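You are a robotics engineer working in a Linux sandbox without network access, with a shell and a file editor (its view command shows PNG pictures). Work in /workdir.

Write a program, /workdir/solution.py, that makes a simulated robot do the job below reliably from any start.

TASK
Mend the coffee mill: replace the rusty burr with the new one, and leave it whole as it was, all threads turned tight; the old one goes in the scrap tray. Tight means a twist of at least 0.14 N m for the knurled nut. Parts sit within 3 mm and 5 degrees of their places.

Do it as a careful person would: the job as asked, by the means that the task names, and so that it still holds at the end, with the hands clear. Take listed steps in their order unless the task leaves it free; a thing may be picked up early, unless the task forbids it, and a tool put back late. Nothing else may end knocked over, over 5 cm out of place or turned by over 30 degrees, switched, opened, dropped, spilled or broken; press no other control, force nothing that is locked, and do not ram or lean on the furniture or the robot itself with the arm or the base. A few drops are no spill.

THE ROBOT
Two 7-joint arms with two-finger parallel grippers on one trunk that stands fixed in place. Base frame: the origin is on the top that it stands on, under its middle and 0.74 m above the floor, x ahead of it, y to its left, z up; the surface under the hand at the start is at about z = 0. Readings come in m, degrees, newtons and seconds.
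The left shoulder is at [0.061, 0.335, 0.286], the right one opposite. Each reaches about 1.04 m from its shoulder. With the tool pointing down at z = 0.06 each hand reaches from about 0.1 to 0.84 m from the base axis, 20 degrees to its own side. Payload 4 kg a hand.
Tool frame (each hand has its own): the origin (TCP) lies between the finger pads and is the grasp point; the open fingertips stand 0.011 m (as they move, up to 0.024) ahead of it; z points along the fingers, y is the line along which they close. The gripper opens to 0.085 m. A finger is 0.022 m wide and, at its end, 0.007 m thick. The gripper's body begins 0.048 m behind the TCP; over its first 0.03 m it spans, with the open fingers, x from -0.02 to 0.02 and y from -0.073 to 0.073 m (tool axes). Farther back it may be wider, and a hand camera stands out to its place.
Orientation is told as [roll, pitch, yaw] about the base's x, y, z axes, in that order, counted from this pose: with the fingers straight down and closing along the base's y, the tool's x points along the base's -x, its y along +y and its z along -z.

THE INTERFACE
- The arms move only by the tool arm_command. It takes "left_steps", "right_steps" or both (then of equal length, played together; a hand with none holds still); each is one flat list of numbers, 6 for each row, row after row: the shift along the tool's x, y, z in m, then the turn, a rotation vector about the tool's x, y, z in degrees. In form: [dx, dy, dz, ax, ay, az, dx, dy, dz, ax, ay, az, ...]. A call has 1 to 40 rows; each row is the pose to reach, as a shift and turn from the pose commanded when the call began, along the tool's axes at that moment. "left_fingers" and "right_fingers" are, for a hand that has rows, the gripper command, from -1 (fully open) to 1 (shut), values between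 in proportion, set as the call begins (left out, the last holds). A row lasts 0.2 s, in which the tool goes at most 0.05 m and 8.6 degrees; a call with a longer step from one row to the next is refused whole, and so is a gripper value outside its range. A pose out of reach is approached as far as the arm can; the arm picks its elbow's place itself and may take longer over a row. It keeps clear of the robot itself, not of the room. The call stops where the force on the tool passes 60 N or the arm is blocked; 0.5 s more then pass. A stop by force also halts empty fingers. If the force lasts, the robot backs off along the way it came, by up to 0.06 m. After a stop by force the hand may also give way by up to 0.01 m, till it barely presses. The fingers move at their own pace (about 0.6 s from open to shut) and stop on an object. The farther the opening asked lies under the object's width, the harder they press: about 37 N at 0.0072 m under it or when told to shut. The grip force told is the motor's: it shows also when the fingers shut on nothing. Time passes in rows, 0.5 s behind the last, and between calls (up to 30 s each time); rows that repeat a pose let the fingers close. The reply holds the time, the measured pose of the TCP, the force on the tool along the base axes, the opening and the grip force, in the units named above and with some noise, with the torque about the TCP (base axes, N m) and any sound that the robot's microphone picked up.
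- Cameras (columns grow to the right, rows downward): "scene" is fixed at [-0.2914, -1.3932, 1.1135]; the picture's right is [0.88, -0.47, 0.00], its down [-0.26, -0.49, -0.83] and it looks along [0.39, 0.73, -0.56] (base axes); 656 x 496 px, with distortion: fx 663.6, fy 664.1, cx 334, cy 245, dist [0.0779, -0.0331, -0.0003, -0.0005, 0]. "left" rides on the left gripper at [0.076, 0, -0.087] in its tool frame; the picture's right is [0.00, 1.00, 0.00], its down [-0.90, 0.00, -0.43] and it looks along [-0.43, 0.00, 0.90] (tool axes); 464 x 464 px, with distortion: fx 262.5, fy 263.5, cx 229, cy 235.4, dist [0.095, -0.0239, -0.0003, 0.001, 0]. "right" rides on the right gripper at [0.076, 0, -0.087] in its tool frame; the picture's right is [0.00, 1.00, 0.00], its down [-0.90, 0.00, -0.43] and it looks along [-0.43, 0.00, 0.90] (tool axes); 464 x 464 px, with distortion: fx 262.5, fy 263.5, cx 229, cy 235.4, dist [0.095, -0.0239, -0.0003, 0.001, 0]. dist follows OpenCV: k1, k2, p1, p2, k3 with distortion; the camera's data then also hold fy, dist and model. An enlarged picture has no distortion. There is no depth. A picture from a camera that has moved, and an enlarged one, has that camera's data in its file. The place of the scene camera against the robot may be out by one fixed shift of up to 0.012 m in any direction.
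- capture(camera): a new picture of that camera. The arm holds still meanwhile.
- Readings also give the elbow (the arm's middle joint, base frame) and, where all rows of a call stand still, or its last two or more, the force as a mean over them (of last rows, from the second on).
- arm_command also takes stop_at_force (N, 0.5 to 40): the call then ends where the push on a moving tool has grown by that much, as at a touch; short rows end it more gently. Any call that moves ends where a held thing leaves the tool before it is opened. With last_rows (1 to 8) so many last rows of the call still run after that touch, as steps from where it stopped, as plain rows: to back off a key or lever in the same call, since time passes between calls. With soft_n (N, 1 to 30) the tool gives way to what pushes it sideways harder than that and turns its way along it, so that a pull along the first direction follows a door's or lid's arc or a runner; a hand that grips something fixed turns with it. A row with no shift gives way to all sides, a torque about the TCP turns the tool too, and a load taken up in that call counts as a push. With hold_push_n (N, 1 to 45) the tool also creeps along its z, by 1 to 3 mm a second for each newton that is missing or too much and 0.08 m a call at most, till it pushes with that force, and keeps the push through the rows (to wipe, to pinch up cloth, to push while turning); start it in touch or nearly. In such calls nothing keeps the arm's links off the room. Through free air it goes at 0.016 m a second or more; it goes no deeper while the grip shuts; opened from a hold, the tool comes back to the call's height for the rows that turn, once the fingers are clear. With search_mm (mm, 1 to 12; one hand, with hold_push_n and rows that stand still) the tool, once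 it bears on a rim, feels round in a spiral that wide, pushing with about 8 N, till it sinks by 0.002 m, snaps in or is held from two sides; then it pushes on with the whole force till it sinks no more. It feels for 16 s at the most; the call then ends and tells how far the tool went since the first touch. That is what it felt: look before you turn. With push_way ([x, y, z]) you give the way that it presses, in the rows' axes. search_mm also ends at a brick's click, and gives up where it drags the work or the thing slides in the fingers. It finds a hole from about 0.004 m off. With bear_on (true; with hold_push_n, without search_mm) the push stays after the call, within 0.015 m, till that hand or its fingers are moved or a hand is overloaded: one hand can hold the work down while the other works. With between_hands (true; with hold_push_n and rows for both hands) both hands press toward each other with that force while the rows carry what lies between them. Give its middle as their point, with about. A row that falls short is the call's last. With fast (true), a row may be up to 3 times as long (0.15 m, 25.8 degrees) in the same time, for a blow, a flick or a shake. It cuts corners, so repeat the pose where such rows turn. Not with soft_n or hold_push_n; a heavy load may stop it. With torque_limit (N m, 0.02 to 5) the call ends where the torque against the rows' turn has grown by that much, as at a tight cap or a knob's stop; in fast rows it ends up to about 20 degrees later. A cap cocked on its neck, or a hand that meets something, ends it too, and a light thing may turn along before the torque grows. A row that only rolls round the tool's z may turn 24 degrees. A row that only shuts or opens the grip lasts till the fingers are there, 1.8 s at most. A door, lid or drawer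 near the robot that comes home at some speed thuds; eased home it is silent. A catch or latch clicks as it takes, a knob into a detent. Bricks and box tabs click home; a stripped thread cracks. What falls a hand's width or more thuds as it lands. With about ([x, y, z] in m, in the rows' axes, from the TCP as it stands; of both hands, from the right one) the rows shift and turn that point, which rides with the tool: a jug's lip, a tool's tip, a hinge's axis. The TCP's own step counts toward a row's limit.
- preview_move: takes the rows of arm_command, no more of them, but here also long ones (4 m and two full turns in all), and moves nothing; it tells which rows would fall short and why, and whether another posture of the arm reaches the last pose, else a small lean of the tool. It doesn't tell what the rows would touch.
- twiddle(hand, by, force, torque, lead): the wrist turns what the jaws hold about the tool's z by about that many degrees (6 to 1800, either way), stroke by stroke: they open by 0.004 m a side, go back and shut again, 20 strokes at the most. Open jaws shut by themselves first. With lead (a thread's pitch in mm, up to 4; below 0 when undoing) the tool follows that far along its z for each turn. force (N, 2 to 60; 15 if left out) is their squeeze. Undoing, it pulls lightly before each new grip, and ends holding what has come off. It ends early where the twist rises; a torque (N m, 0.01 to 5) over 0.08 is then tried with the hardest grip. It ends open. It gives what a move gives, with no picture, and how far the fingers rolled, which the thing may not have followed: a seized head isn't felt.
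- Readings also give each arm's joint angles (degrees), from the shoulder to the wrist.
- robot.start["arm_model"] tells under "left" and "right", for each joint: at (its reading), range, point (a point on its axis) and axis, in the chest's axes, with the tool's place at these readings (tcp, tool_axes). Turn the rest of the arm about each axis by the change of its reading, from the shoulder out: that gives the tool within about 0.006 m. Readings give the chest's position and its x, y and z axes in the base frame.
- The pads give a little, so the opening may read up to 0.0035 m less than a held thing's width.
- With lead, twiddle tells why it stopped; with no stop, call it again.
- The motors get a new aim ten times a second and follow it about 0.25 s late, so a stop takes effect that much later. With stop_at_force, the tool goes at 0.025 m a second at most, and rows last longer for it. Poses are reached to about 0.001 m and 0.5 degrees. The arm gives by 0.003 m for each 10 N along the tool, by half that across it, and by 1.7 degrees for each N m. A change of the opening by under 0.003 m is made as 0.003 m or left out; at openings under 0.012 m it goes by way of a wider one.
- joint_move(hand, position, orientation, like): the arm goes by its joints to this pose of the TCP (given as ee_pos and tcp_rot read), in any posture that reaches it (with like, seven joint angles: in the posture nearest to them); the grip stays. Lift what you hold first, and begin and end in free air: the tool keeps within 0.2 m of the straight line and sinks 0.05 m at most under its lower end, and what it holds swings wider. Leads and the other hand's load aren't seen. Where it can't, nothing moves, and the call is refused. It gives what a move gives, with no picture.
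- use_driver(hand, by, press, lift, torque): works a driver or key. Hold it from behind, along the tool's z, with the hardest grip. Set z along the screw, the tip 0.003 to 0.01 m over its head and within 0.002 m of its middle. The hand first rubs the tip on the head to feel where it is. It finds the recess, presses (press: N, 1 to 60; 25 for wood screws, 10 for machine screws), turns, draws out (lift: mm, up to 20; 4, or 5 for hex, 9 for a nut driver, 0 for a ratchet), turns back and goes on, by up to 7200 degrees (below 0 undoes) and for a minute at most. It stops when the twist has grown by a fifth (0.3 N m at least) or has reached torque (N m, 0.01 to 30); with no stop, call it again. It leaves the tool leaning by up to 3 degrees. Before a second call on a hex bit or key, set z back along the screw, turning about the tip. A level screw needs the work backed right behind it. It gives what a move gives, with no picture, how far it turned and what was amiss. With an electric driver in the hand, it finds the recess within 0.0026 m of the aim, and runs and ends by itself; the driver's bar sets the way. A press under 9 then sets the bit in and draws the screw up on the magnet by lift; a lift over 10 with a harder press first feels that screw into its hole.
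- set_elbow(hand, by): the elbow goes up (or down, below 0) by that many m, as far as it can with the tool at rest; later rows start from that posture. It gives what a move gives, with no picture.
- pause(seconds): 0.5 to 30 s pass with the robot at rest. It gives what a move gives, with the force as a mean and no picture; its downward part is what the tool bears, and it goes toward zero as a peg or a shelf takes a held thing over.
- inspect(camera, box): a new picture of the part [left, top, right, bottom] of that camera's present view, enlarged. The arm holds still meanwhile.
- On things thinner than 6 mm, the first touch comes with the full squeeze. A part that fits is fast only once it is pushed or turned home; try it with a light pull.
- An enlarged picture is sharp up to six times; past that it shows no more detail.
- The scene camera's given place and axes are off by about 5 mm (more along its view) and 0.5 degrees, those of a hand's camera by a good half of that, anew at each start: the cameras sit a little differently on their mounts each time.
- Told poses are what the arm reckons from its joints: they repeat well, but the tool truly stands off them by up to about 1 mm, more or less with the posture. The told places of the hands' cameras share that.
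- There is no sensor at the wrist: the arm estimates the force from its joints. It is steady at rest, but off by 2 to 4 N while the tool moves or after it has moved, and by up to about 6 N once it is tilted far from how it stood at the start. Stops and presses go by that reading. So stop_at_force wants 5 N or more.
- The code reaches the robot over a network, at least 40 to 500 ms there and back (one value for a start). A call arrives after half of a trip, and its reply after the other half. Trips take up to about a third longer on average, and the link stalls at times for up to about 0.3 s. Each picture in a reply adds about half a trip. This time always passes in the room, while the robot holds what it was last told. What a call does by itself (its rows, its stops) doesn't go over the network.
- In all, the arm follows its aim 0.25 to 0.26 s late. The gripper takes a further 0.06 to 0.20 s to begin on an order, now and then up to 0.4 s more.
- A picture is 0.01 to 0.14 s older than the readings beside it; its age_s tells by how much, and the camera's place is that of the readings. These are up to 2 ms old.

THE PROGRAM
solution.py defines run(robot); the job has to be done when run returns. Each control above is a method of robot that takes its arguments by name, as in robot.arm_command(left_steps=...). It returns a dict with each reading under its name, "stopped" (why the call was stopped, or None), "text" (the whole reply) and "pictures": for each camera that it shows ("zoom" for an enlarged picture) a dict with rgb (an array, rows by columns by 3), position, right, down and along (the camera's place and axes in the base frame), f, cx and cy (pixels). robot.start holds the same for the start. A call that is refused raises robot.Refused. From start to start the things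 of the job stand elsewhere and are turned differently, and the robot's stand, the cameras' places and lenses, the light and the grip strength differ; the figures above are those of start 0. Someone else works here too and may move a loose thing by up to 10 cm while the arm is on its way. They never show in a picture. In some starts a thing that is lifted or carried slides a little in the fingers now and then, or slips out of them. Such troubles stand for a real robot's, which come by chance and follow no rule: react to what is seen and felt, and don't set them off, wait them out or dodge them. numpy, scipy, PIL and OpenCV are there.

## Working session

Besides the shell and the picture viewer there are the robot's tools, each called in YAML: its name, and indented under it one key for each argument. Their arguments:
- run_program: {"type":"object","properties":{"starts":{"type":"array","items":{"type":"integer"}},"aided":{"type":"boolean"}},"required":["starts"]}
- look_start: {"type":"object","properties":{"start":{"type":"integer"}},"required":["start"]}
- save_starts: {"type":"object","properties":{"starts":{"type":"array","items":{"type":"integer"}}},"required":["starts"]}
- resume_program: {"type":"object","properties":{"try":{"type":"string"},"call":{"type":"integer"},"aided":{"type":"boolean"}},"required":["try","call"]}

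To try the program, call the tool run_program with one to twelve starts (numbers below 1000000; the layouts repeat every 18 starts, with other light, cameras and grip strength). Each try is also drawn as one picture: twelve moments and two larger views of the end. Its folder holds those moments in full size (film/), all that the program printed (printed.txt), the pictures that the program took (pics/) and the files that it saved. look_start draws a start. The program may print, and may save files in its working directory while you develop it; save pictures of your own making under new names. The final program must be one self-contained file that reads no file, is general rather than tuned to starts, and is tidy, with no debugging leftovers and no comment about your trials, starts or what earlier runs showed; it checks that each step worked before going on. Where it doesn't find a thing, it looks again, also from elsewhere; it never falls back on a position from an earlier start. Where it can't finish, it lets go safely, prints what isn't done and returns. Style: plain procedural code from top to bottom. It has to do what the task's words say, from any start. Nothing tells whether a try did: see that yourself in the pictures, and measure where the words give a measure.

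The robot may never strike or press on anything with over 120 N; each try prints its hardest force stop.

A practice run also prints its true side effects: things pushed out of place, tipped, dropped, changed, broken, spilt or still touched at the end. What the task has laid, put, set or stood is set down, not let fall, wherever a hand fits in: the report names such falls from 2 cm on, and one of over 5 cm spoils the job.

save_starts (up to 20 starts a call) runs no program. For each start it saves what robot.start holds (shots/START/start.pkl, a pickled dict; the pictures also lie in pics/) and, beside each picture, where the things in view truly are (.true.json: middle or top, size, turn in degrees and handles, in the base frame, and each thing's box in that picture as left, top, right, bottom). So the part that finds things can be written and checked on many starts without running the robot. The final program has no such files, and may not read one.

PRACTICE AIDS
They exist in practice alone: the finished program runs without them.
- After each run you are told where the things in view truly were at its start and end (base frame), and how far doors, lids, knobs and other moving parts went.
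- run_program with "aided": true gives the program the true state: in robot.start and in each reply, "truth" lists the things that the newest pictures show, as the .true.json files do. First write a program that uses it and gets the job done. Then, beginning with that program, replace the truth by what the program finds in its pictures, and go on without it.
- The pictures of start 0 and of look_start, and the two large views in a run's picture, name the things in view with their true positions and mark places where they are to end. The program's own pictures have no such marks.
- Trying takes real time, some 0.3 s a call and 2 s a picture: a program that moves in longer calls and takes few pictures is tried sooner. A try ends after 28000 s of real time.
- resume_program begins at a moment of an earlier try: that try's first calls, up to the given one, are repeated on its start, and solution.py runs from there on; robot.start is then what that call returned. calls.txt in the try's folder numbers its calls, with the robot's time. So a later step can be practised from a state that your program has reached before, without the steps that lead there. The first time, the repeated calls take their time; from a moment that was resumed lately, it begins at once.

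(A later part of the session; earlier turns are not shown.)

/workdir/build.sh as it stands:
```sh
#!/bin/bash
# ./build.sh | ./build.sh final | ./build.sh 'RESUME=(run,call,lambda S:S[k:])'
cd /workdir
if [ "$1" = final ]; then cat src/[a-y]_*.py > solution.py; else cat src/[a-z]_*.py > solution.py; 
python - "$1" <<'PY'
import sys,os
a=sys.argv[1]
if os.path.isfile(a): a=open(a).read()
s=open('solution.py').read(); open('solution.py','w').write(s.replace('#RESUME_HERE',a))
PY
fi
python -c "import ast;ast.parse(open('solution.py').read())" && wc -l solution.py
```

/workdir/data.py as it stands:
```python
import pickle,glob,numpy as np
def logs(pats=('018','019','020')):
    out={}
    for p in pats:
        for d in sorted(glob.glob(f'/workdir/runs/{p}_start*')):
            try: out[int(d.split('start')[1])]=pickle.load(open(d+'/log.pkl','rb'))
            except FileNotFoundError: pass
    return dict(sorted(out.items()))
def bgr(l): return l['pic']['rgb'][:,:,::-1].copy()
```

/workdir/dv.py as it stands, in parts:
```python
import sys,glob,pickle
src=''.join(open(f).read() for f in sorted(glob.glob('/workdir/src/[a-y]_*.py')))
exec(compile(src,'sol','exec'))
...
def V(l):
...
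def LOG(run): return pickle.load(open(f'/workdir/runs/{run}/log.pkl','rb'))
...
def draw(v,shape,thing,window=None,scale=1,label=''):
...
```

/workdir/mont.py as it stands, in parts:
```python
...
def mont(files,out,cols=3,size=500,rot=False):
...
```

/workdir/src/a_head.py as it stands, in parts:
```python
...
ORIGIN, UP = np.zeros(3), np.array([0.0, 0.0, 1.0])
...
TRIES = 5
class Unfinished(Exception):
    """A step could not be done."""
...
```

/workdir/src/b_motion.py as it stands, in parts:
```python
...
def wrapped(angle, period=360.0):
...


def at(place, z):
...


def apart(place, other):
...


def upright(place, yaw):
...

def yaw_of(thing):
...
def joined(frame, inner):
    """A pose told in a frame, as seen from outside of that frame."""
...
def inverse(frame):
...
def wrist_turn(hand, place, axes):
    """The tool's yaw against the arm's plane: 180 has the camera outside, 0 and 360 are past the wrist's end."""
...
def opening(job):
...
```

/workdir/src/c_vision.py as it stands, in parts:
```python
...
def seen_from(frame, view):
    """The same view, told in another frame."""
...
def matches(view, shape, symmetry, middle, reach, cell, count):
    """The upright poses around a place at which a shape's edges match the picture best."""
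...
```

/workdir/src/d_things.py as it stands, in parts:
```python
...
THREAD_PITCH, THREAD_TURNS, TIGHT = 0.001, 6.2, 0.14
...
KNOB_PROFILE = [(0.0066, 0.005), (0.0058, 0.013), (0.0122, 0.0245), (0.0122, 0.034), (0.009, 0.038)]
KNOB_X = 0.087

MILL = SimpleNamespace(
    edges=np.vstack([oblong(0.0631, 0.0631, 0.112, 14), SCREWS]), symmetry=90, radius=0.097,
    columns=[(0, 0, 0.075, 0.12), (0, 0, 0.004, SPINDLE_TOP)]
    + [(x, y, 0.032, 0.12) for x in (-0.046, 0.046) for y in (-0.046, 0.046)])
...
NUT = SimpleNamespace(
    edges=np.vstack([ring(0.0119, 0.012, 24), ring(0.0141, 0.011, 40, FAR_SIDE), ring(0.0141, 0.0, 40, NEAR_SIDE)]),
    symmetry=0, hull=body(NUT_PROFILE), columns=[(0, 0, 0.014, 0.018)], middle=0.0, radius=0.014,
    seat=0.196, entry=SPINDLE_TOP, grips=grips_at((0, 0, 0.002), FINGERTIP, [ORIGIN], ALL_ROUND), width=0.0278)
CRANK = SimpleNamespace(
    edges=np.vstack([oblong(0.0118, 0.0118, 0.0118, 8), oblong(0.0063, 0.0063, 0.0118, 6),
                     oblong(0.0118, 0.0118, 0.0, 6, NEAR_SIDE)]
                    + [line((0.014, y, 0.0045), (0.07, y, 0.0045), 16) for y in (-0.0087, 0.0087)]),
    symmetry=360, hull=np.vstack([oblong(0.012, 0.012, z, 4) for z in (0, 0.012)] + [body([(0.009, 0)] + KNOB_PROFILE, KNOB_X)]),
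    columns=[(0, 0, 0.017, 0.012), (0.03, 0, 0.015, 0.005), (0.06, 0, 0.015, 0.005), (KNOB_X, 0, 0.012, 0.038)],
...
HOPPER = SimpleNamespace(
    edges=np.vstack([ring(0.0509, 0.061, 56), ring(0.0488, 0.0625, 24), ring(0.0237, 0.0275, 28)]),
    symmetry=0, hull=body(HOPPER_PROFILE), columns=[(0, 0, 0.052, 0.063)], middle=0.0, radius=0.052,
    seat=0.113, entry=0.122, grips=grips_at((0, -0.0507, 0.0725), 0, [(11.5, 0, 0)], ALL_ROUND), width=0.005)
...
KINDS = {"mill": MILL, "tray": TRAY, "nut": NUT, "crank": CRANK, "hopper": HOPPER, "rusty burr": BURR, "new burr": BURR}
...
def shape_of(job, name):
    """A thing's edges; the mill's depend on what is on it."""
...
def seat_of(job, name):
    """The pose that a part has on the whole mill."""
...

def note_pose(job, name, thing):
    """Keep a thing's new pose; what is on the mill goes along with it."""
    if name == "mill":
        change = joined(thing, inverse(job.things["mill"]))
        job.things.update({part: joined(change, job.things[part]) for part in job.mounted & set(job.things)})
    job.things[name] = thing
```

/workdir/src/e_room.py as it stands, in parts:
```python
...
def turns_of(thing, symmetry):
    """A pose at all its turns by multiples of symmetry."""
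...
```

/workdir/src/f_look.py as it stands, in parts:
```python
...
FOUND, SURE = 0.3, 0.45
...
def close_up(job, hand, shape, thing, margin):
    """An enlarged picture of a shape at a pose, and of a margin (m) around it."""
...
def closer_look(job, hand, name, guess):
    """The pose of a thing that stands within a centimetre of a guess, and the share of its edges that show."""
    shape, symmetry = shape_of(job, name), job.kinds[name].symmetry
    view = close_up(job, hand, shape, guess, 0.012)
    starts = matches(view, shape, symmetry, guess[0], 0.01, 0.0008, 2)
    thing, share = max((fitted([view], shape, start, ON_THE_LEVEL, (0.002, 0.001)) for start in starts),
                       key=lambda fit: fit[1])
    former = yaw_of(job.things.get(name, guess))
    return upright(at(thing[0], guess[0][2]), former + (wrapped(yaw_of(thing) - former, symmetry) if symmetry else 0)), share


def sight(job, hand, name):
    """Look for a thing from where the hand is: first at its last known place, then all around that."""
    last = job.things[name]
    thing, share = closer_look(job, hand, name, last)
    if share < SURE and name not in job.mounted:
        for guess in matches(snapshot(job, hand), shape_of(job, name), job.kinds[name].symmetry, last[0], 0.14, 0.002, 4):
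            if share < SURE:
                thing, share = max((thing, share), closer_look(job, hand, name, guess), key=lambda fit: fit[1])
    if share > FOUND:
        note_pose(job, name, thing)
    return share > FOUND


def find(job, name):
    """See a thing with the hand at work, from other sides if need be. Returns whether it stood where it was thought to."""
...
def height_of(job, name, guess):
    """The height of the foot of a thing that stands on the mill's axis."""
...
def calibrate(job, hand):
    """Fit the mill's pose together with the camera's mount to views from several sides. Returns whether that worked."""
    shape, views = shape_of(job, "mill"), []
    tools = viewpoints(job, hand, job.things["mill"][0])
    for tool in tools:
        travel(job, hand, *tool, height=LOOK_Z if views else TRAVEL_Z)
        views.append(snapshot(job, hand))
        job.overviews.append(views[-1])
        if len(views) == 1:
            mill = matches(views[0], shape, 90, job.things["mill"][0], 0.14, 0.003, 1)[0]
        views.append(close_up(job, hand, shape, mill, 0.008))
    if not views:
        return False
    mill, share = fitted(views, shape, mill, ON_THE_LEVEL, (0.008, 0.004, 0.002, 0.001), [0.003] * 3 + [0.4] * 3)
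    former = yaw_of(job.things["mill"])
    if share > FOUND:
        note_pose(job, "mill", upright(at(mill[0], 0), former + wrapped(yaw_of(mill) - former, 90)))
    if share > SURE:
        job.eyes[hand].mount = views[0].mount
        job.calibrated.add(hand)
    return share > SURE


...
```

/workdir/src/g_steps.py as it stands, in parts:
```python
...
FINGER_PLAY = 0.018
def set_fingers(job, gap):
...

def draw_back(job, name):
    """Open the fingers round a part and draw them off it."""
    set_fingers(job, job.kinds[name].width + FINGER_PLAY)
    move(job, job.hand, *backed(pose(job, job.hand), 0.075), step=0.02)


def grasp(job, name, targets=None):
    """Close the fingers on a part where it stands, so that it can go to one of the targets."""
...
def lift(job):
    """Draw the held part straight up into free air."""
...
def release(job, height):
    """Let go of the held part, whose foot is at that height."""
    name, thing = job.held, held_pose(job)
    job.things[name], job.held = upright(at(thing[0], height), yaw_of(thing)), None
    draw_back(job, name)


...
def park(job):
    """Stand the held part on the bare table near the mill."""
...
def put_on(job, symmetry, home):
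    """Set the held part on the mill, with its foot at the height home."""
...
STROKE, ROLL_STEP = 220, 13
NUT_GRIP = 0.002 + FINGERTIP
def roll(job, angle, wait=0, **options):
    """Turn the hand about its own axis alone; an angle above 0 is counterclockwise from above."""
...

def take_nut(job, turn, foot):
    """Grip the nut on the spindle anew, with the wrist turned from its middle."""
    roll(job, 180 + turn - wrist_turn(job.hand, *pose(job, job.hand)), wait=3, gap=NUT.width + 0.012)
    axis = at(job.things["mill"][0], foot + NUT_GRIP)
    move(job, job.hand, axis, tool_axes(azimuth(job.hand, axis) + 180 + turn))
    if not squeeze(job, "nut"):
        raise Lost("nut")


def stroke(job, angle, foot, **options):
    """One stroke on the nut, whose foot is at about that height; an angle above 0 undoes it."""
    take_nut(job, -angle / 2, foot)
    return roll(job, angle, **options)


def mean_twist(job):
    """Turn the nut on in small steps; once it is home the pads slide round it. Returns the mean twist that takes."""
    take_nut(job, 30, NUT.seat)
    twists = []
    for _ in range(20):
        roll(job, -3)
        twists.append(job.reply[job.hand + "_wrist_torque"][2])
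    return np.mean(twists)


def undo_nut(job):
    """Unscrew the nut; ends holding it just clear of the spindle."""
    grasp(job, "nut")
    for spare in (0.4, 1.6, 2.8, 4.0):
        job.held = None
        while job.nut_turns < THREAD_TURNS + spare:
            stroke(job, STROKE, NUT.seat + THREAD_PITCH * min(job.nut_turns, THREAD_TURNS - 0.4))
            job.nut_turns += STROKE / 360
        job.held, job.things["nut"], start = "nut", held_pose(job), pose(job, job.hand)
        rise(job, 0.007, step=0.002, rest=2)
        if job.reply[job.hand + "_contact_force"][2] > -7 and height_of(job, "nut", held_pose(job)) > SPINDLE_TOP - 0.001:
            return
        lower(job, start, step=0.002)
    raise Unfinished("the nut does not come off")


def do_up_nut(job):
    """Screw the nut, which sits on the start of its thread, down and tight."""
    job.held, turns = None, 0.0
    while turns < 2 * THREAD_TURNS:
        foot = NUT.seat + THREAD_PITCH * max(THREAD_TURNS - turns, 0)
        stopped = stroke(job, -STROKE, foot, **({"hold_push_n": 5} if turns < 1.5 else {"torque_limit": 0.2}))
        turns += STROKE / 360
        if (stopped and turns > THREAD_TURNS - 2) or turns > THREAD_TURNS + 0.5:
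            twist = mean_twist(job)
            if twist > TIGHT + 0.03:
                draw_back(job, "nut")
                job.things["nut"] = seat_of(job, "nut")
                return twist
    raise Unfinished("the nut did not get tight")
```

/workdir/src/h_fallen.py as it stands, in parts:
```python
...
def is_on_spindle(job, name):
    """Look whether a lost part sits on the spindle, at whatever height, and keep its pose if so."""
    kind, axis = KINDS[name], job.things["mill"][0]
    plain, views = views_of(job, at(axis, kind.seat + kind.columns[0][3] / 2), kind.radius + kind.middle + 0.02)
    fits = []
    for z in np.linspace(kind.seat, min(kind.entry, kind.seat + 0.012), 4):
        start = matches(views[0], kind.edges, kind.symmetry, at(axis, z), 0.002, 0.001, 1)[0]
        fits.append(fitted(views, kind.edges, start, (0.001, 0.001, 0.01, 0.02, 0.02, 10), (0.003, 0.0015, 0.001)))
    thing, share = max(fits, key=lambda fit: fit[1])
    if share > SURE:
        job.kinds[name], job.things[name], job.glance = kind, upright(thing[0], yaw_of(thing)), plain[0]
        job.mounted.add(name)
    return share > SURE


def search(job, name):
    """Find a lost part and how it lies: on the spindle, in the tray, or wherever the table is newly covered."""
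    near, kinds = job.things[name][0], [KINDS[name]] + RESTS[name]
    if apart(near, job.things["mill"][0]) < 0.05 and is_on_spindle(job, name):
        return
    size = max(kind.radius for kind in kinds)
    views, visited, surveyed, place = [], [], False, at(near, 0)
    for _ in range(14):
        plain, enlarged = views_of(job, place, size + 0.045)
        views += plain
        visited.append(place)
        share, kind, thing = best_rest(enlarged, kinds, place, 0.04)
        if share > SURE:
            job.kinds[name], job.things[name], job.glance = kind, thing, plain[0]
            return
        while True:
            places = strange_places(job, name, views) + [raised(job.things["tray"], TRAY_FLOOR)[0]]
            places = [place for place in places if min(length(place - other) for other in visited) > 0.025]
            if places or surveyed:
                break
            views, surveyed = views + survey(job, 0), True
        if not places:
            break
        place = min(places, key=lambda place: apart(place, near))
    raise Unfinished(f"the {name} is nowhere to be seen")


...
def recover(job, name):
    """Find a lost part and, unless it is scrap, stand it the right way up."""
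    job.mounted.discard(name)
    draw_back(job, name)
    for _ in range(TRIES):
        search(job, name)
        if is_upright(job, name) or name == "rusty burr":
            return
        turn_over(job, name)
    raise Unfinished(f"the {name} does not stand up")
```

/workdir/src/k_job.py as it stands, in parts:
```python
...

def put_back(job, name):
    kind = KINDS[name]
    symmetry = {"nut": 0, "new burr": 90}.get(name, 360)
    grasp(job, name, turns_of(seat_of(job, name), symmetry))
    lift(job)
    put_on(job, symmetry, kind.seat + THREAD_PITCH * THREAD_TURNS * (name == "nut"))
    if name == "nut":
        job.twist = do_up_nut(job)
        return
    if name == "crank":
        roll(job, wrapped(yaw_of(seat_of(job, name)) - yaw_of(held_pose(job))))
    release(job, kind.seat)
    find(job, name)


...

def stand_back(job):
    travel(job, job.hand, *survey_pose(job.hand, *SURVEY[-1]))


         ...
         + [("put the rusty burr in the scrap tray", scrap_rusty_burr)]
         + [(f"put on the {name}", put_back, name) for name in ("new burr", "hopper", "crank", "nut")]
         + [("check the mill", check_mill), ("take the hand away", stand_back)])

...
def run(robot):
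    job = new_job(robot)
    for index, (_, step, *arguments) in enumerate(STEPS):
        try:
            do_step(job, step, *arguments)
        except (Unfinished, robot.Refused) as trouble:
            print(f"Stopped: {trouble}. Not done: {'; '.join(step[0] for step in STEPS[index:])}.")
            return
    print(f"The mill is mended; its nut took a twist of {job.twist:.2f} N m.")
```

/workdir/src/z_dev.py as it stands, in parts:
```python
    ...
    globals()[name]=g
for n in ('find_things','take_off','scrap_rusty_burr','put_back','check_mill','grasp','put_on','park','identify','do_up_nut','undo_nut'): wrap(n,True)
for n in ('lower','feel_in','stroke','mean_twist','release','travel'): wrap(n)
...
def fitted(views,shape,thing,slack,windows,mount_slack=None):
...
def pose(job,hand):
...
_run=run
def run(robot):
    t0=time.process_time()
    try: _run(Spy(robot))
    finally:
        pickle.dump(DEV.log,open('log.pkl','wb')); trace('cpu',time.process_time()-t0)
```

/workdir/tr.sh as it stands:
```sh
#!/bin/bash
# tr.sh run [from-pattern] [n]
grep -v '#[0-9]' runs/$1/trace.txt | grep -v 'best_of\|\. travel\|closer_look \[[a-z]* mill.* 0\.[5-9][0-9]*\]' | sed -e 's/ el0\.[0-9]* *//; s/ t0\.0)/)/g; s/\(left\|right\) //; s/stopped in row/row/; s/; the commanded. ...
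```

```bash
cd /workdir && cat > ed.py <<'E'
def sub(f,a,b):
    f='/workdir/src/'+f+'.py'; s=open(f).read(); assert s.count(a)==1,(f,s.count(a),a); open(f,'w').write(s.replace(a,b))
def cut(f,a,b,new):
    f='/workdir/src/'+f+'.py'; s=open(f).read(); i=s.index(a); j=s.index(b,i) if b else len(s); open(f,'w').write(s[:i]+new+s[j:])
E
python - <<'E'
from ed import *
cut('g_steps','def stroke(job','def mean_twist','''def stroke(job, angle, **options):
    """One stroke on the nut; an angle above 0 undoes it. Counts the turns that the nut is from its seat."""
    take_nut(job, -angle / 2)
    before = wrist_turn(job.hand, *pose(job, job.hand))
    stopped = roll(job, angle, **options)
    job.nut_turns += (wrist_turn(job.hand, *pose(job, job.hand)) - before) / 360
    return stopped


''')
sub('g_steps','def take_nut(job, turn, foot):','def take_nut(job, turn):')
sub('g_steps','foot + NUT_GRIP)','NUT.seat + THREAD_PITCH * np.clip(job.nut_turns, 0, THREAD_TURNS) + NUT_GRIP)')
sub('g_steps','take_nut(job, 30, NUT.seat)','take_nut(job, 30)')
sub('g_steps','''            stroke(job, STROKE, NUT.seat + THREAD_PITCH * min(job.nut_turns, THREAD_TURNS - 0.4))
            job.nut_turns += STROKE / 360
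''','''            if stroke(job, STROKE):
                raise Unfinished("the nut does not turn")
''')
cut('g_steps','def do_up_nut',None,'''def do_up_nut(job):
    """Screw the nut down its thread and tight. Returns the twist that it took."""
    job.held, job.nut_turns = None, min(job.nut_turns, THREAD_TURNS)
    for _ in range(24):
        if job.nut_turns > THREAD_TURNS - 1.5:
            stopped = stroke(job, -STROKE, hold_push_n=5)
        else:
            stopped = stroke(job, -STROKE, **({"torque_limit": 0.2} if job.nut_turns < 1.5 else {}))
        if stopped or job.nut_turns < 0:
            twist = mean_twist(job)
            if twist > TIGHT + 0.03:
                job.nut_turns, job.things["nut"] = 0.0, seat_of(job, "nut")
                draw_back(job, NUT.width)
                return twist
    raise Unfinished("the nut did not get tight")
''')
sub('g_steps','''def draw_back(job, name):
    """Open the fingers round a part and draw them off it."""
    set_fingers(job, job.kinds[name].width + FINGER_PLAY)''','''def draw_back(job, width):
    """Open the fingers round a part so wide, and draw them off it."""
    set_fingers(job, width + FINGER_PLAY)''')
sub('g_steps','''            draw_back(job, name)
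    raise''','''            draw_back(job, max(opening(job), job.kinds[name].width))
    raise''')
sub('g_steps','''yaw_of(thing)), None
    draw_back(job, name)''','''yaw_of(thing)), None
    draw_back(job, job.kinds[name].width)''')
sub('h_fallen','draw_back(job, name)','draw_back(job, opening(job))')
sub('h_fallen','''        job.kinds[name], job.things[name], job.glance = kind, upright(thing[0], yaw_of(thing)), plain[0]
        job.mounted.add(name)''','''        job.kinds[name], job.things[name], job.glance = kind, turned_least(job, name, kind, thing), plain[0]
        job.mounted.add(name)''')
sub('h_fallen','job.glance = kind, thing, plain[0]','job.glance = kind, turned_least(job, name, kind, thing), plain[0]')
sub('f_look','''    shape, symmetry = shape_of(job, name), job.kinds[name].symmetry
    view = close_up(job, hand, shape, guess, 0.012)
    starts = matches(view, shape, symmetry, guess[0], 0.01, 0.0008, 2)''','''    shape, kind = shape_of(job, name), job.kinds[name]
    view = close_up(job, hand, shape, guess, 0.012)
    starts = matches(view, shape, kind.symmetry, guess[0], 0.01, 0.0008, 2)''')
sub('f_look','''    former = yaw_of(job.things.get(name, guess))
    return upright(at(thing[0], guess[0][2]), former + (wrapped(yaw_of(thing) - former, symmetry) if symmetry else 0)), share''',
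'''    return turned_least(job, name, kind, (at(thing[0], guess[0][2]), thing[1])), share''')
sub('f_look','''    former = yaw_of(job.things["mill"])
    if share > FOUND:
        note_pose(job, "mill", upright(at(mill[0], 0), former + wrapped(yaw_of(mill) - former, 90)))''','''    if share > FOUND:
        note_pose(job, "mill", turned_least(job, "mill", MILL, (at(mill[0], 0), mill[1])))''')
sub('d_things','''def note_pose''','''def turned_least(job, name, kind, thing):
    """Of the level poses that look the same as this one, that nearest to how the thing was turned before."""
    former = yaw_of(job.things[name])
    return upright(thing[0], former + (wrapped(yaw_of(thing) - former, kind.symmetry) if kind.symmetry else 0))


def note_pose''')
cut('k_job','def put_back','def stand_back','''def is_seated(job, name):
    """Look whether a part sits in its place on the mill."""
    find(job, name)
    thing = job.things[name]
    return apart(thing[0], job.things["mill"][0]) < 0.003 and height_of(job, name, thing) < KINDS[name].seat + 0.003


def put_back(job, name):
    symmetry = 90 if name == "new burr" else 360
    for _ in range(TRIES):
        grasp(job, name, turns_of(seat_of(job, name), symmetry))
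        lift(job)
        put_on(job, symmetry, KINDS[name].seat)
        release(job, KINDS[name].seat)
        if is_seated(job, name):
            return
    raise Unfinished(f"the {name} does not sit in its place")


def aim_crank(job):
    """Turn the crank to where it pointed before, and past that by its play on the burr."""
    for _ in range(TRIES):
        if "crank" not in job.mounted or job.things["crank"][0][2] > CRANK.seat + 0.003:
            put_back(job, "crank")
        error = wrapped(yaw_of(seat_of(job, "crank")) - yaw_of(job.things["crank"]))
        if abs(error) < 1.5:
            return
        grasp(job, "crank", turns_of(seat_of(job, "crank"), 360))
        roll(job, error + CRANK_PLAY * np.sign(error))
        release(job, CRANK.seat)
        find(job, "crank")


def put_back_nut(job):
    grasp(job, "nut", turns_of(seat_of(job, "nut"), 0))
    if "nut" not in job.mounted or job.nut_turns >= THREAD_TURNS:
        lift(job)
        put_on(job, 0, NUT.seat + THREAD_PITCH * THREAD_TURNS)
        job.nut_turns = THREAD_TURNS
    job.twist = do_up_nut(job)


def check_mill(job):
    """See that the nut is down and that the parts under it have stayed in their places."""
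    for name in ("nut", "crank", "hopper"):
        if not any(is_seated(job, name) for _ in range(3)):
            raise Unfinished(f"the {name} does not sit in its place")


''')
sub('k_job','''for name in ("new burr", "hopper", "crank", "nut")]
         + [("check''','''for name in ("new burr", "hopper")]
         + [("put on the crank", aim_crank), ("put on the nut and turn it tight", put_back_nut)]
         + [("check''')
sub('k_job','''def run(robot):''','''def let_go(job):
    """Set down whatever the hand holds, and take the hand away."""
    try:
        if job.held and job.held not in job.mounted:
            park(job)
        if job.hand:
            job.held = None
            draw_back(job, opening(job))
            stand_back(job)
    except (Unfinished, Lost, job.robot.Refused) as trouble:
        print(f"The hand stays where it is: {trouble}.")


def run(robot):''')
sub('k_job','''STEPS[index:])}.")
            return''','''STEPS[index:])}.")
            return let_go(job)''')
sub('d_things','KNOB_X = 0.087','KNOB_X, CRANK_PLAY = 0.087, 2.5')
sub('z_dev',"'put_back','check_mill'","'put_back','put_back_nut','aim_crank','check_mill'")
E
./build.sh; cp -r src my/src_v2
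```

```text
1602 solution.py
```

run_program:
  starts: [0,3,5,7]
  aided: true

```text
start 0: the program ran to its end; ended at 816 s after 555 calls; force stops 0; side effects: none; picture: runs/026_start0/film.png
truly, at the start (base frame, m): coffee mill middle [0.306, -0.002, 0.103], turned -112.0 degrees; grounds drawer middle [0.289, 0.004, 0.044], turned -112.0 degrees; new burr middle [0.2, 0.155, 0.041], turned -74.0 degrees; copper hopper middle [0.306, -0.002, 0.144], turned -112.0 degrees; mill crank middle [0.29, -0.043, 0.201], turned -112.0 degrees; knurled nut middle [0.306, -0.002, 0.205], turned -112.0 degrees; rusty burr middle [0.306, -0.002, 0.154], turned -112.0 degrees; leaflet middle [0.537, -0.244, 0.133], turned -85.0 degrees; stoneware weight middle [0.345, 0.253, 0.013], turned -90.0 degrees; screw lid middle [0.255, 0.325, 0.022], turned -90.0 degrees
truly, at the end (base frame, m): coffee mill middle [0.306, -0.002, 0.103], turned -112.0 degrees; grounds drawer middle [0.29, 0.004, 0.044], turned -112.0 degrees; new burr middle [0.307, -0.002, 0.154], turned -113.0 degrees; copper hopper middle [0.307, -0.002, 0.144], turned -123.0 degrees; mill crank middle [0.289, -0.042, 0.201], turned -115.0 degrees; knurled nut middle [0.306, -0.002, 0.205], turned 29.0 degrees
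The hopper has slipped away; looking for it.
  from P(182.5,46.9,152.1 y-150.3 t2.0) mill P(307.6,-1.9,0.0 y-21.3 t0.0) t 381.3 since grip 3.8 call 223
  search hopper upright P(161.7,119.7,0.0 y-150.3 t0.0)  | true 161,119 z[0.0, 0.063] y-161.0 t0
Stopped: the crank does not sit in its place. Not done: check the mill; take the hand away.

start 3: the program ran to its end; ended at 694 s after 366 calls; force stops 0; side effects: none; picture: runs/026_start3/film.png
truly, at the start (base frame, m): coffee mill middle [0.272, -0.058, 0.103], turned -58.0 degrees; grounds drawer middle [0.257, -0.068, 0.044], turned -58.0 degrees; new burr middle [0.18, 0.166, 0.041], turned 15.0 degrees; copper hopper middle [0.272, -0.058, 0.144], turned -58.0 degrees; mill crank middle [0.296, -0.095, 0.201], turned -58.0 degrees; knurled nut middle [0.272, -0.058, 0.205], turned -58.0 degrees; rusty burr middle [0.272, -0.058, 0.154], turned -58.0 degrees; leaflet middle [0.529, -0.084, 0.133], turned -94.0 degrees
truly, at the end (base frame, m): coffee mill middle [0.273, -0.058, 0.103], turned -58.0 degrees; new burr middle [0.273, -0.058, 0.154], turned 32.0 degrees; copper hopper middle [0.272, -0.058, 0.144], turned -59.0 degrees; mill crank middle [0.295, -0.095, 0.201], turned -60.0 degrees; knurled nut middle [0.273, -0.058, 0.205], turned 157.0 degrees; rusty burr middle [0.79, -0.029, 0.045], turned -99.0 degrees
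The mill is mended; its nut took a twist of 0.40 N m.

start 5: the program ran to its end; ended at 313 s after 151 calls; force stops 0; side effects: handmill hopper is still touched; picture: runs/026_start5/film.png
truly, at the start (base frame, m): coffee mill middle [0.626, 0.467, 0.103], turned 153.0 degrees; grounds drawer middle [0.634, 0.483, 0.044], turned 153.0 degrees; new burr middle [0.791, 0.491, 0.041], turned 40.0 degrees; copper hopper middle [0.626, 0.467, 0.144], turned 153.0 degrees; mill crank middle [0.587, 0.487, 0.201], turned 153.0 degrees; knurled nut middle [0.626, 0.467, 0.205], turned 153.0 degrees; rusty burr middle [0.626, 0.467, 0.154], turned 153.0 degrees; handmill scrap top [0.233, 0.064, 0.004], turned -145.0 degrees; leaflet middle [0.363, 0.237, 0.133], turned 140.0 degrees; orange t-shirt middle [0.512, -0.168, 0.036], its own corners (two of the hem, then the upper outer ends) [[0.459, -0.227, 0.005], [0.505, -0.171, 0.005], [0.616, -0.203, 0.005], [0.419, -0.153, 0.005]], the middle of its top edge [0.588, -0.125, 0.009], 20% lying open; enamel basin middle [0.516, -0.177, 0.04], turned -45.0 degrees
truly, at the end (base frame, m): coffee mill middle [0.626, 0.467, 0.103], turned 153.0 degrees; grounds drawer middle [0.634, 0.483, 0.044], turned 153.0 degrees; new burr middle [0.791, 0.491, 0.041], turned 40.0 degrees; copper hopper middle [0.731, 0.239, 0.032], turned 178.0 degrees; mill crank middle [0.57, 0.3, 0.019], turned 140.0 degrees; knurled nut middle [0.51, 0.6, 0.009], turned 56.0 degrees; rusty burr middle [0.626, 0.466, 0.154], turned 153.0 degrees; handmill scrap top [0.233, 0.064, 0.004], turned -145.0 degrees; stoneware weight middle [0.819, 0.107, 0.013], turned 135.0 degrees; screw lid middle [0.933, 0.12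, 0.022], turned 135.0 degrees; press grid middle [0.87, 0.035, 0.016], turned 135.0 degrees; leaflet middle [0.363, 0.237, 0.133], turned 140.0 degrees; jar of red cabbage middle [1.001, -0.004, 0.07], turned 135.0 degrees
Stopped: the hopper was held up above the table. Not done: take off the hopper; put the rusty burr in the scrap tray; put on the new burr; put on the hopper; put on the crank; put on the nut and turn it tight; check the mill; take the hand away.
The hand stays where it is: the hopper was held up above the table.

start 7: the program ran to its end; ended at 771 s after 489 calls; force stops 0; side effects: none; picture: runs/026_start7/film.png
truly, at the start (base frame, m): coffee mill middle [0.631, 0.507, 0.103], turned 107.0 degrees; grounds drawer middle [0.648, 0.512, 0.044], turned 107.0 degrees; new burr middle [0.842, 0.411, 0.041], turned 134.0 degrees; copper hopper middle [0.631, 0.507, 0.144], turned 107.0 degrees; mill crank middle [0.618, 0.548, 0.201], turned 107.0 degrees; knurled nut middle [0.631, 0.507, 0.205], turned 107.0 degrees; rusty burr middle [0.631, 0.507, 0.154], turned 107.0 degrees; handmill scrap top [0.269, 0.099, 0.004], turned -145.0 degrees; leaflet middle [0.349, 0.402, 0.133], turned 134.0 degrees; scrap tray middle [0.269, 0.099, 0.014], turned -145.0 degrees; orange t-shirt middle [0.547, -0.132, 0.036], its own corners (two of the hem, then the upper outer ends) [[0.494, -0.192, 0.005], [0.54, -0.135, 0.005], [0.652, -0.167, 0.005], [0.454, -0.117, 0.005]], the middle of its top edge [0.623, -0.089, 0.009], 20% lying open; enamel basin middle [0.552, -0.141, 0.04], turned -45.0 degrees
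truly, at the end (base frame, m): coffee mill middle [0.631, 0.507, 0.103], turned 107.0 degrees; grounds drawer middle [0.648, 0.512, 0.044], turned 107.0 degrees; new burr middle [0.632, 0.506, 0.154], turned 110.0 degrees; copper hopper middle [0.632, 0.507, 0.144], turned 108.0 degrees; mill crank middle [0.618, 0.548, 0.201], turned 108.0 degrees; knurled nut middle [0.631, 0.507, 0.205], turned -43.0 degrees; rusty burr middle [0.268, 0.099, 0.045], turned 97.0 degrees; handmill scrap top [0.269, 0.099, 0.004], turned -145.0 degrees
The mill is mended; its nut took a twist of 0.19 N m.
```

```bash
cd /workdir && ./tr.sh 026_start5 "take_off.*hopper" 40; echo; ./tr.sh 026_start0 "check_mill" 30 | grep -v 'fit \['; grep -h 'mean_twist\|stroke \[-' runs/026_start{7,3}/trace.txt | cut -c1-75
```

```text
STATE 127 ('take_off', ('hopper',))
> grasp [hopper]
  . closer_look [hopper P(625.4,465.6,113.0 y153.0)] -> [P(625.7,465.4,113.0 y153.0) 0.9121]   | true 626,466 z[0.113, 0.176] y153.0 t0
  . closer_look [hopper P(625.7,466.1,113.0 y153.0)] -> [P(625.6,466.1,113.0 y153.0) 0.8277]   | true 626,466 z[0.113, 0.176] y153.0 t0
  . lower [T(605.8,512.8,185.5 y-157 l11.5)] -> -0.0003  t=292.6 l T(605.6,511.9,185.2 y-157 l11.6) F[2.4, 0.2, -0.1] o0.0235 g0.0
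< grasp  -> None  t=294.1 l T(606.5,512.6,185.4 y-157 l11.4) F[1.1, 0.5, -0.1] o0.0041 g34.4
  fit [P(-0.2,0.8,0.1 y0.0 t1.2) 0.7323] [ 0.8  0.9 -0. ] 
. check_hold [] -> None   | true 626,466 z[0.112, 0.177] y153.0 t1
> park []
  . carry [P(730.0,240.0,40.0 y180.0)] -> None  t=300.9 l T(691.6,271.7,113.1 y-130 l11.6) F[-1.6, -0.2, -2.1] o0.0031 g33.2
    fit [P(1.3,-0.2,-0.7 y0.0 t0.1) 0.2043] [-0.1 -0.1 -0. ] 
  . check_hold [] -> None   | true 731,239 z[0.034, 0.098] y179.0 t1
    stop: row 5 (hand): the force on the tool changed by as much as was asked
    stop: row 3 (hand): the force on the tool changed by as much as was asked
  . lower [T(691.2,272.6,71.5 y-130 l11.5)] -> 0.0072  t=306.3 l T(691.3,272.5,78.7 y-130 l11.6) F[0.3, 0.7, 0.3] o0.0031 g33.8
  ! park Unfinished('the hopper was held up above the table')
> park []
  . carry [P(730.0,240.0,40.0 y180.0)] -> None  t=307.8 l T(690.8,273.1,112.5 y-130 l11.3) F[1.7, 1.1, -0.9] o0.0031 g33.3
    fit [P(0.1,-0.6,0.1 y-0.0 t0.5) 0.2310] [-0.2  0.5 -0. ] 
  . check_hold [] -> None   | true 730,240 z[0.033, 0.096] y179.0 t0
    stop: row 5 (hand): the force on the tool changed by as much as was asked
    stop: row 3 (hand): the force on the tool changed by as much as was asked
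  . lower [T(691.2,272.6,71.5 y-130 l11.5)] -> 0.0072  t=313.1 l T(691.6,272.4,78.7 y-130 l11.6) F[0.2, 0.2, 0.9] o0.0031 g33.6
  ! park Unfinished('the hopper was held up above the table')
cpu 9.809231078

STATE 542 ('check_mill', ())
. closer_look [nut P(307.7,-2.2,196.0 y-110.8)] -> [P(307.6,-2.2,196.0 y-110.8) 0.9249]   | true 306,-2 z[0.196, 0.214] y29.0 t0
. height_of [nut P(307.6,-2.2,196.0 y-110.8)] -> 0.1960   | true 306,-2 z[0.196, 0.214] y29.0 t0
. closer_look [crank P(308.3,-3.1,183.0 y-112.9)] -> [P(304.7,-9.1,183.0 y-114.0) 0.4861]   | true 289,-42 z[0.18, 0.222] y-115.0 t2
. closer_look [crank P(304.6,-9.2,183.0 y-113.9)] -> [P(304.6,-9.7,183.0 y-114.1) 0.4458]   | true 289,-42 z[0.18, 0.222] y-115.0 t2
. closer_look [crank P(304.7,-9.7,183.0 y-114.1)] -> [P(307.3,-3.5,183.0 y-113.8) 0.4111]   | true 289,-42 z[0.18, 0.222] y-115.0 t2
. height_of [crank P(307.3,-3.5,183.0 y-113.8)] -> 0.1861   | true 289,-42 z[0.18, 0.222] y-115.0 t2
cpu 34.09988809
  . stroke [-220] -> None  t=610.2 l T(630.9,507.6,227.6 y87 l0.4) F[-2.9, 
  . stroke [-220] -> None  t=623.9 l T(630.9,506.8,227.8 y86 l0.2) F[-3.2, 
  . stroke [-220] -> None  t=637.6 l T(630.7,506.3,226.9 y87 l0.1) F[-3.6, 
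  . stroke [-220] -> None  t=649.6 l T(630.9,506.2,225.8 y87 l0.4) F[-3.9, 
  . stroke [-220] -> None  t=661.1 l T(630.9,506.0,225.2 y86 l0.5) F[-1.1, 
  . stroke [-220] -> None  t=672.6 l T(630.9,507.0,224.3 y87 l0.3) F[-3.8, 
  . stroke [-220] -> None  t=683.8 l T(631.0,506.3,225.2 y87 l0.4) F[-3.5, 
  . stroke [-220] -> None  t=695.4 l T(630.8,506.9,223.2 y87 l0.1) F[-2.6, 
  . stroke [-220] -> stopped in row 16 (left hand): the torque grew by the 
  . mean_twist [] -> 0.0085  t=729.4 l T(631.5,506.3,222.4 y167 l0.2) F[2.1
  . stroke [-220] -> stopped in row 11 (left hand): the torque grew by the 
  . mean_twist [] -> 0.1925  t=759.7 l T(632.1,506.2,222.2 y167 l0.3) F[-0.
  . stroke [-220] -> None  t=541.7 r T(272.2,-57.3,227.5 y123 l0.3) F[-6.0,
  . stroke [-220] -> None  t=556.2 r T(272.4,-57.7,227.0 y123 l0.1) F[-4.9,
  . stroke [-220] -> None  t=570.6 r T(272.3,-57.2,225.9 y123 l0.2) F[-3.6,
  . stroke [-220] -> None  t=582.6 r T(272.6,-58.0,224.8 y122 l0.3) F[-1.4,
  . stroke [-220] -> None  t=594.2 r T(272.5,-57.2,225.4 y122 l0.2) F[-2.8,
  . stroke [-220] -> None  t=605.9 r T(272.4,-57.7,224.1 y122 l0.2) F[-3.0,
  . stroke [-220] -> None  t=617.3 r T(272.2,-57.1,223.7 y122 l0.1) F[-3.7,
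  . stroke [-220] -> None  t=628.9 r T(272.4,-57.7,223.6 y122 l0.2) F[-2.8,
  . stroke [-220] -> None  t=640.5 r T(272.9,-57.9,222.7 y122 l0.2) F[-2.1,
  . stroke [-220] -> stopped in row 17 (right hand): the torque grew by the
  . mean_twist [] -> 0.3970  t=678.3 r T(273.9,-57.7,222.8 y-157 l0.1) F[1.
```

```bash
cd /workdir && cat > t9.py <<'E'
from dv import *
import time
ims=[]
for r in ('026_start5','025_start12','026_start0'):
  for l in LOG(r):
    if l['tag']==('check_hold',) and l['held']=='hopper' and l['call']=='inspect':
        exp=joined(l['pose'],inverse(l['grip'])); v=seen_from(exp,V(l))
        th,s=fitted([v],HOPPER.edges,upright(ORIGIN,0),(0.003,0.003,0.003,3,3,0.01),(0.003,0.0015,0.0008))
        t=l['truth']['copper hopper']; print(r,l['n'],l['opening'],round(s,2),np.round(th[0]*1e3,1),'true dz',round(t['centre'][2]-0.0315-exp[0][2],4),t['tilt'])
        ims.append(draw(v,HOPPER.edges,th,label=f"{l['n']} {s:.2f}"))
mont.mont(ims[:12],'my/a.png',4,350)
E
python t9.py; grep STATE runs/026_start7/trace.txt; grep -n 'torque_limit' runs/026_start7/calls.txt | cut -c1-100
```

```text
026_start5 43 0.0041 0.73 [-0.2  0.8  0.1] true dz 0.0007 1
026_start5 44 0.0031 0.2 [ 1.3 -0.2 -0.7] true dz -0.0062 1
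026_start5 45 0.0031 0.23 [ 0.1 -0.6  0.1] true dz -0.0063 0
025_start12 53 0.0043 0.43 [-0.2 -0.7 -0.4] true dz 0.0003 2
025_start12 63 0.004 0.63 [ 0.4 -0.3 -0.3] true dz 0.0006 1
025_start12 64 0.004 0.64 [ 0.8  0.1 -0.1] true dz 0.001 2
025_start12 91 0.004 0.66 [ 1.6  0.1 -0.5] true dz 0.0004 1
025_start12 93 0.0031 0.39 [ 0.4  1.3 -3.4] true dz -0.0042 1
025_start12 94 0.0031 0.55 [ 0.7 -3.2  0.6] true dz 0.0014 5
026_start0 43 0.0036 0.67 [-0.6  0.5  0.1] true dz 0.0011 1
026_start0 44 0.0036 0.45 [-0.6  0.2 -0.2] true dz 0.0012 2
026_start0 72 0.004 0.64 [-0.6  0.5  0. ] true dz 0.0009 2
026_start0 84 0.0048 0.44 [-1.2  1.  -0.6] true dz 0.0005 2
026_start0 86 0.0036 0.44 [-1.9  1.7 -0.8] true dz -0.0001 1
026_start0 87 0.0036 0.67 [0.9 0.3 1.1] true dz 0.0016 2
STATE 0 ('find_things', ())
STATE 39 ('take_off', ('nut',))
STATE 106 ('take_off', ('crank',))
STATE 128 ('take_off', ('hopper',))
STATE 149 ('scrap_rusty_burr', ())
STATE 176 ('put_back', ('new burr',))
STATE 216 ('put_back', ('hopper',))
STATE 240 ('aim_crank', ())
STATE 350 ('put_back_nut', ())
STATE 476 ('check_mill', ())
STATE 487 ('stand_back', ())
```

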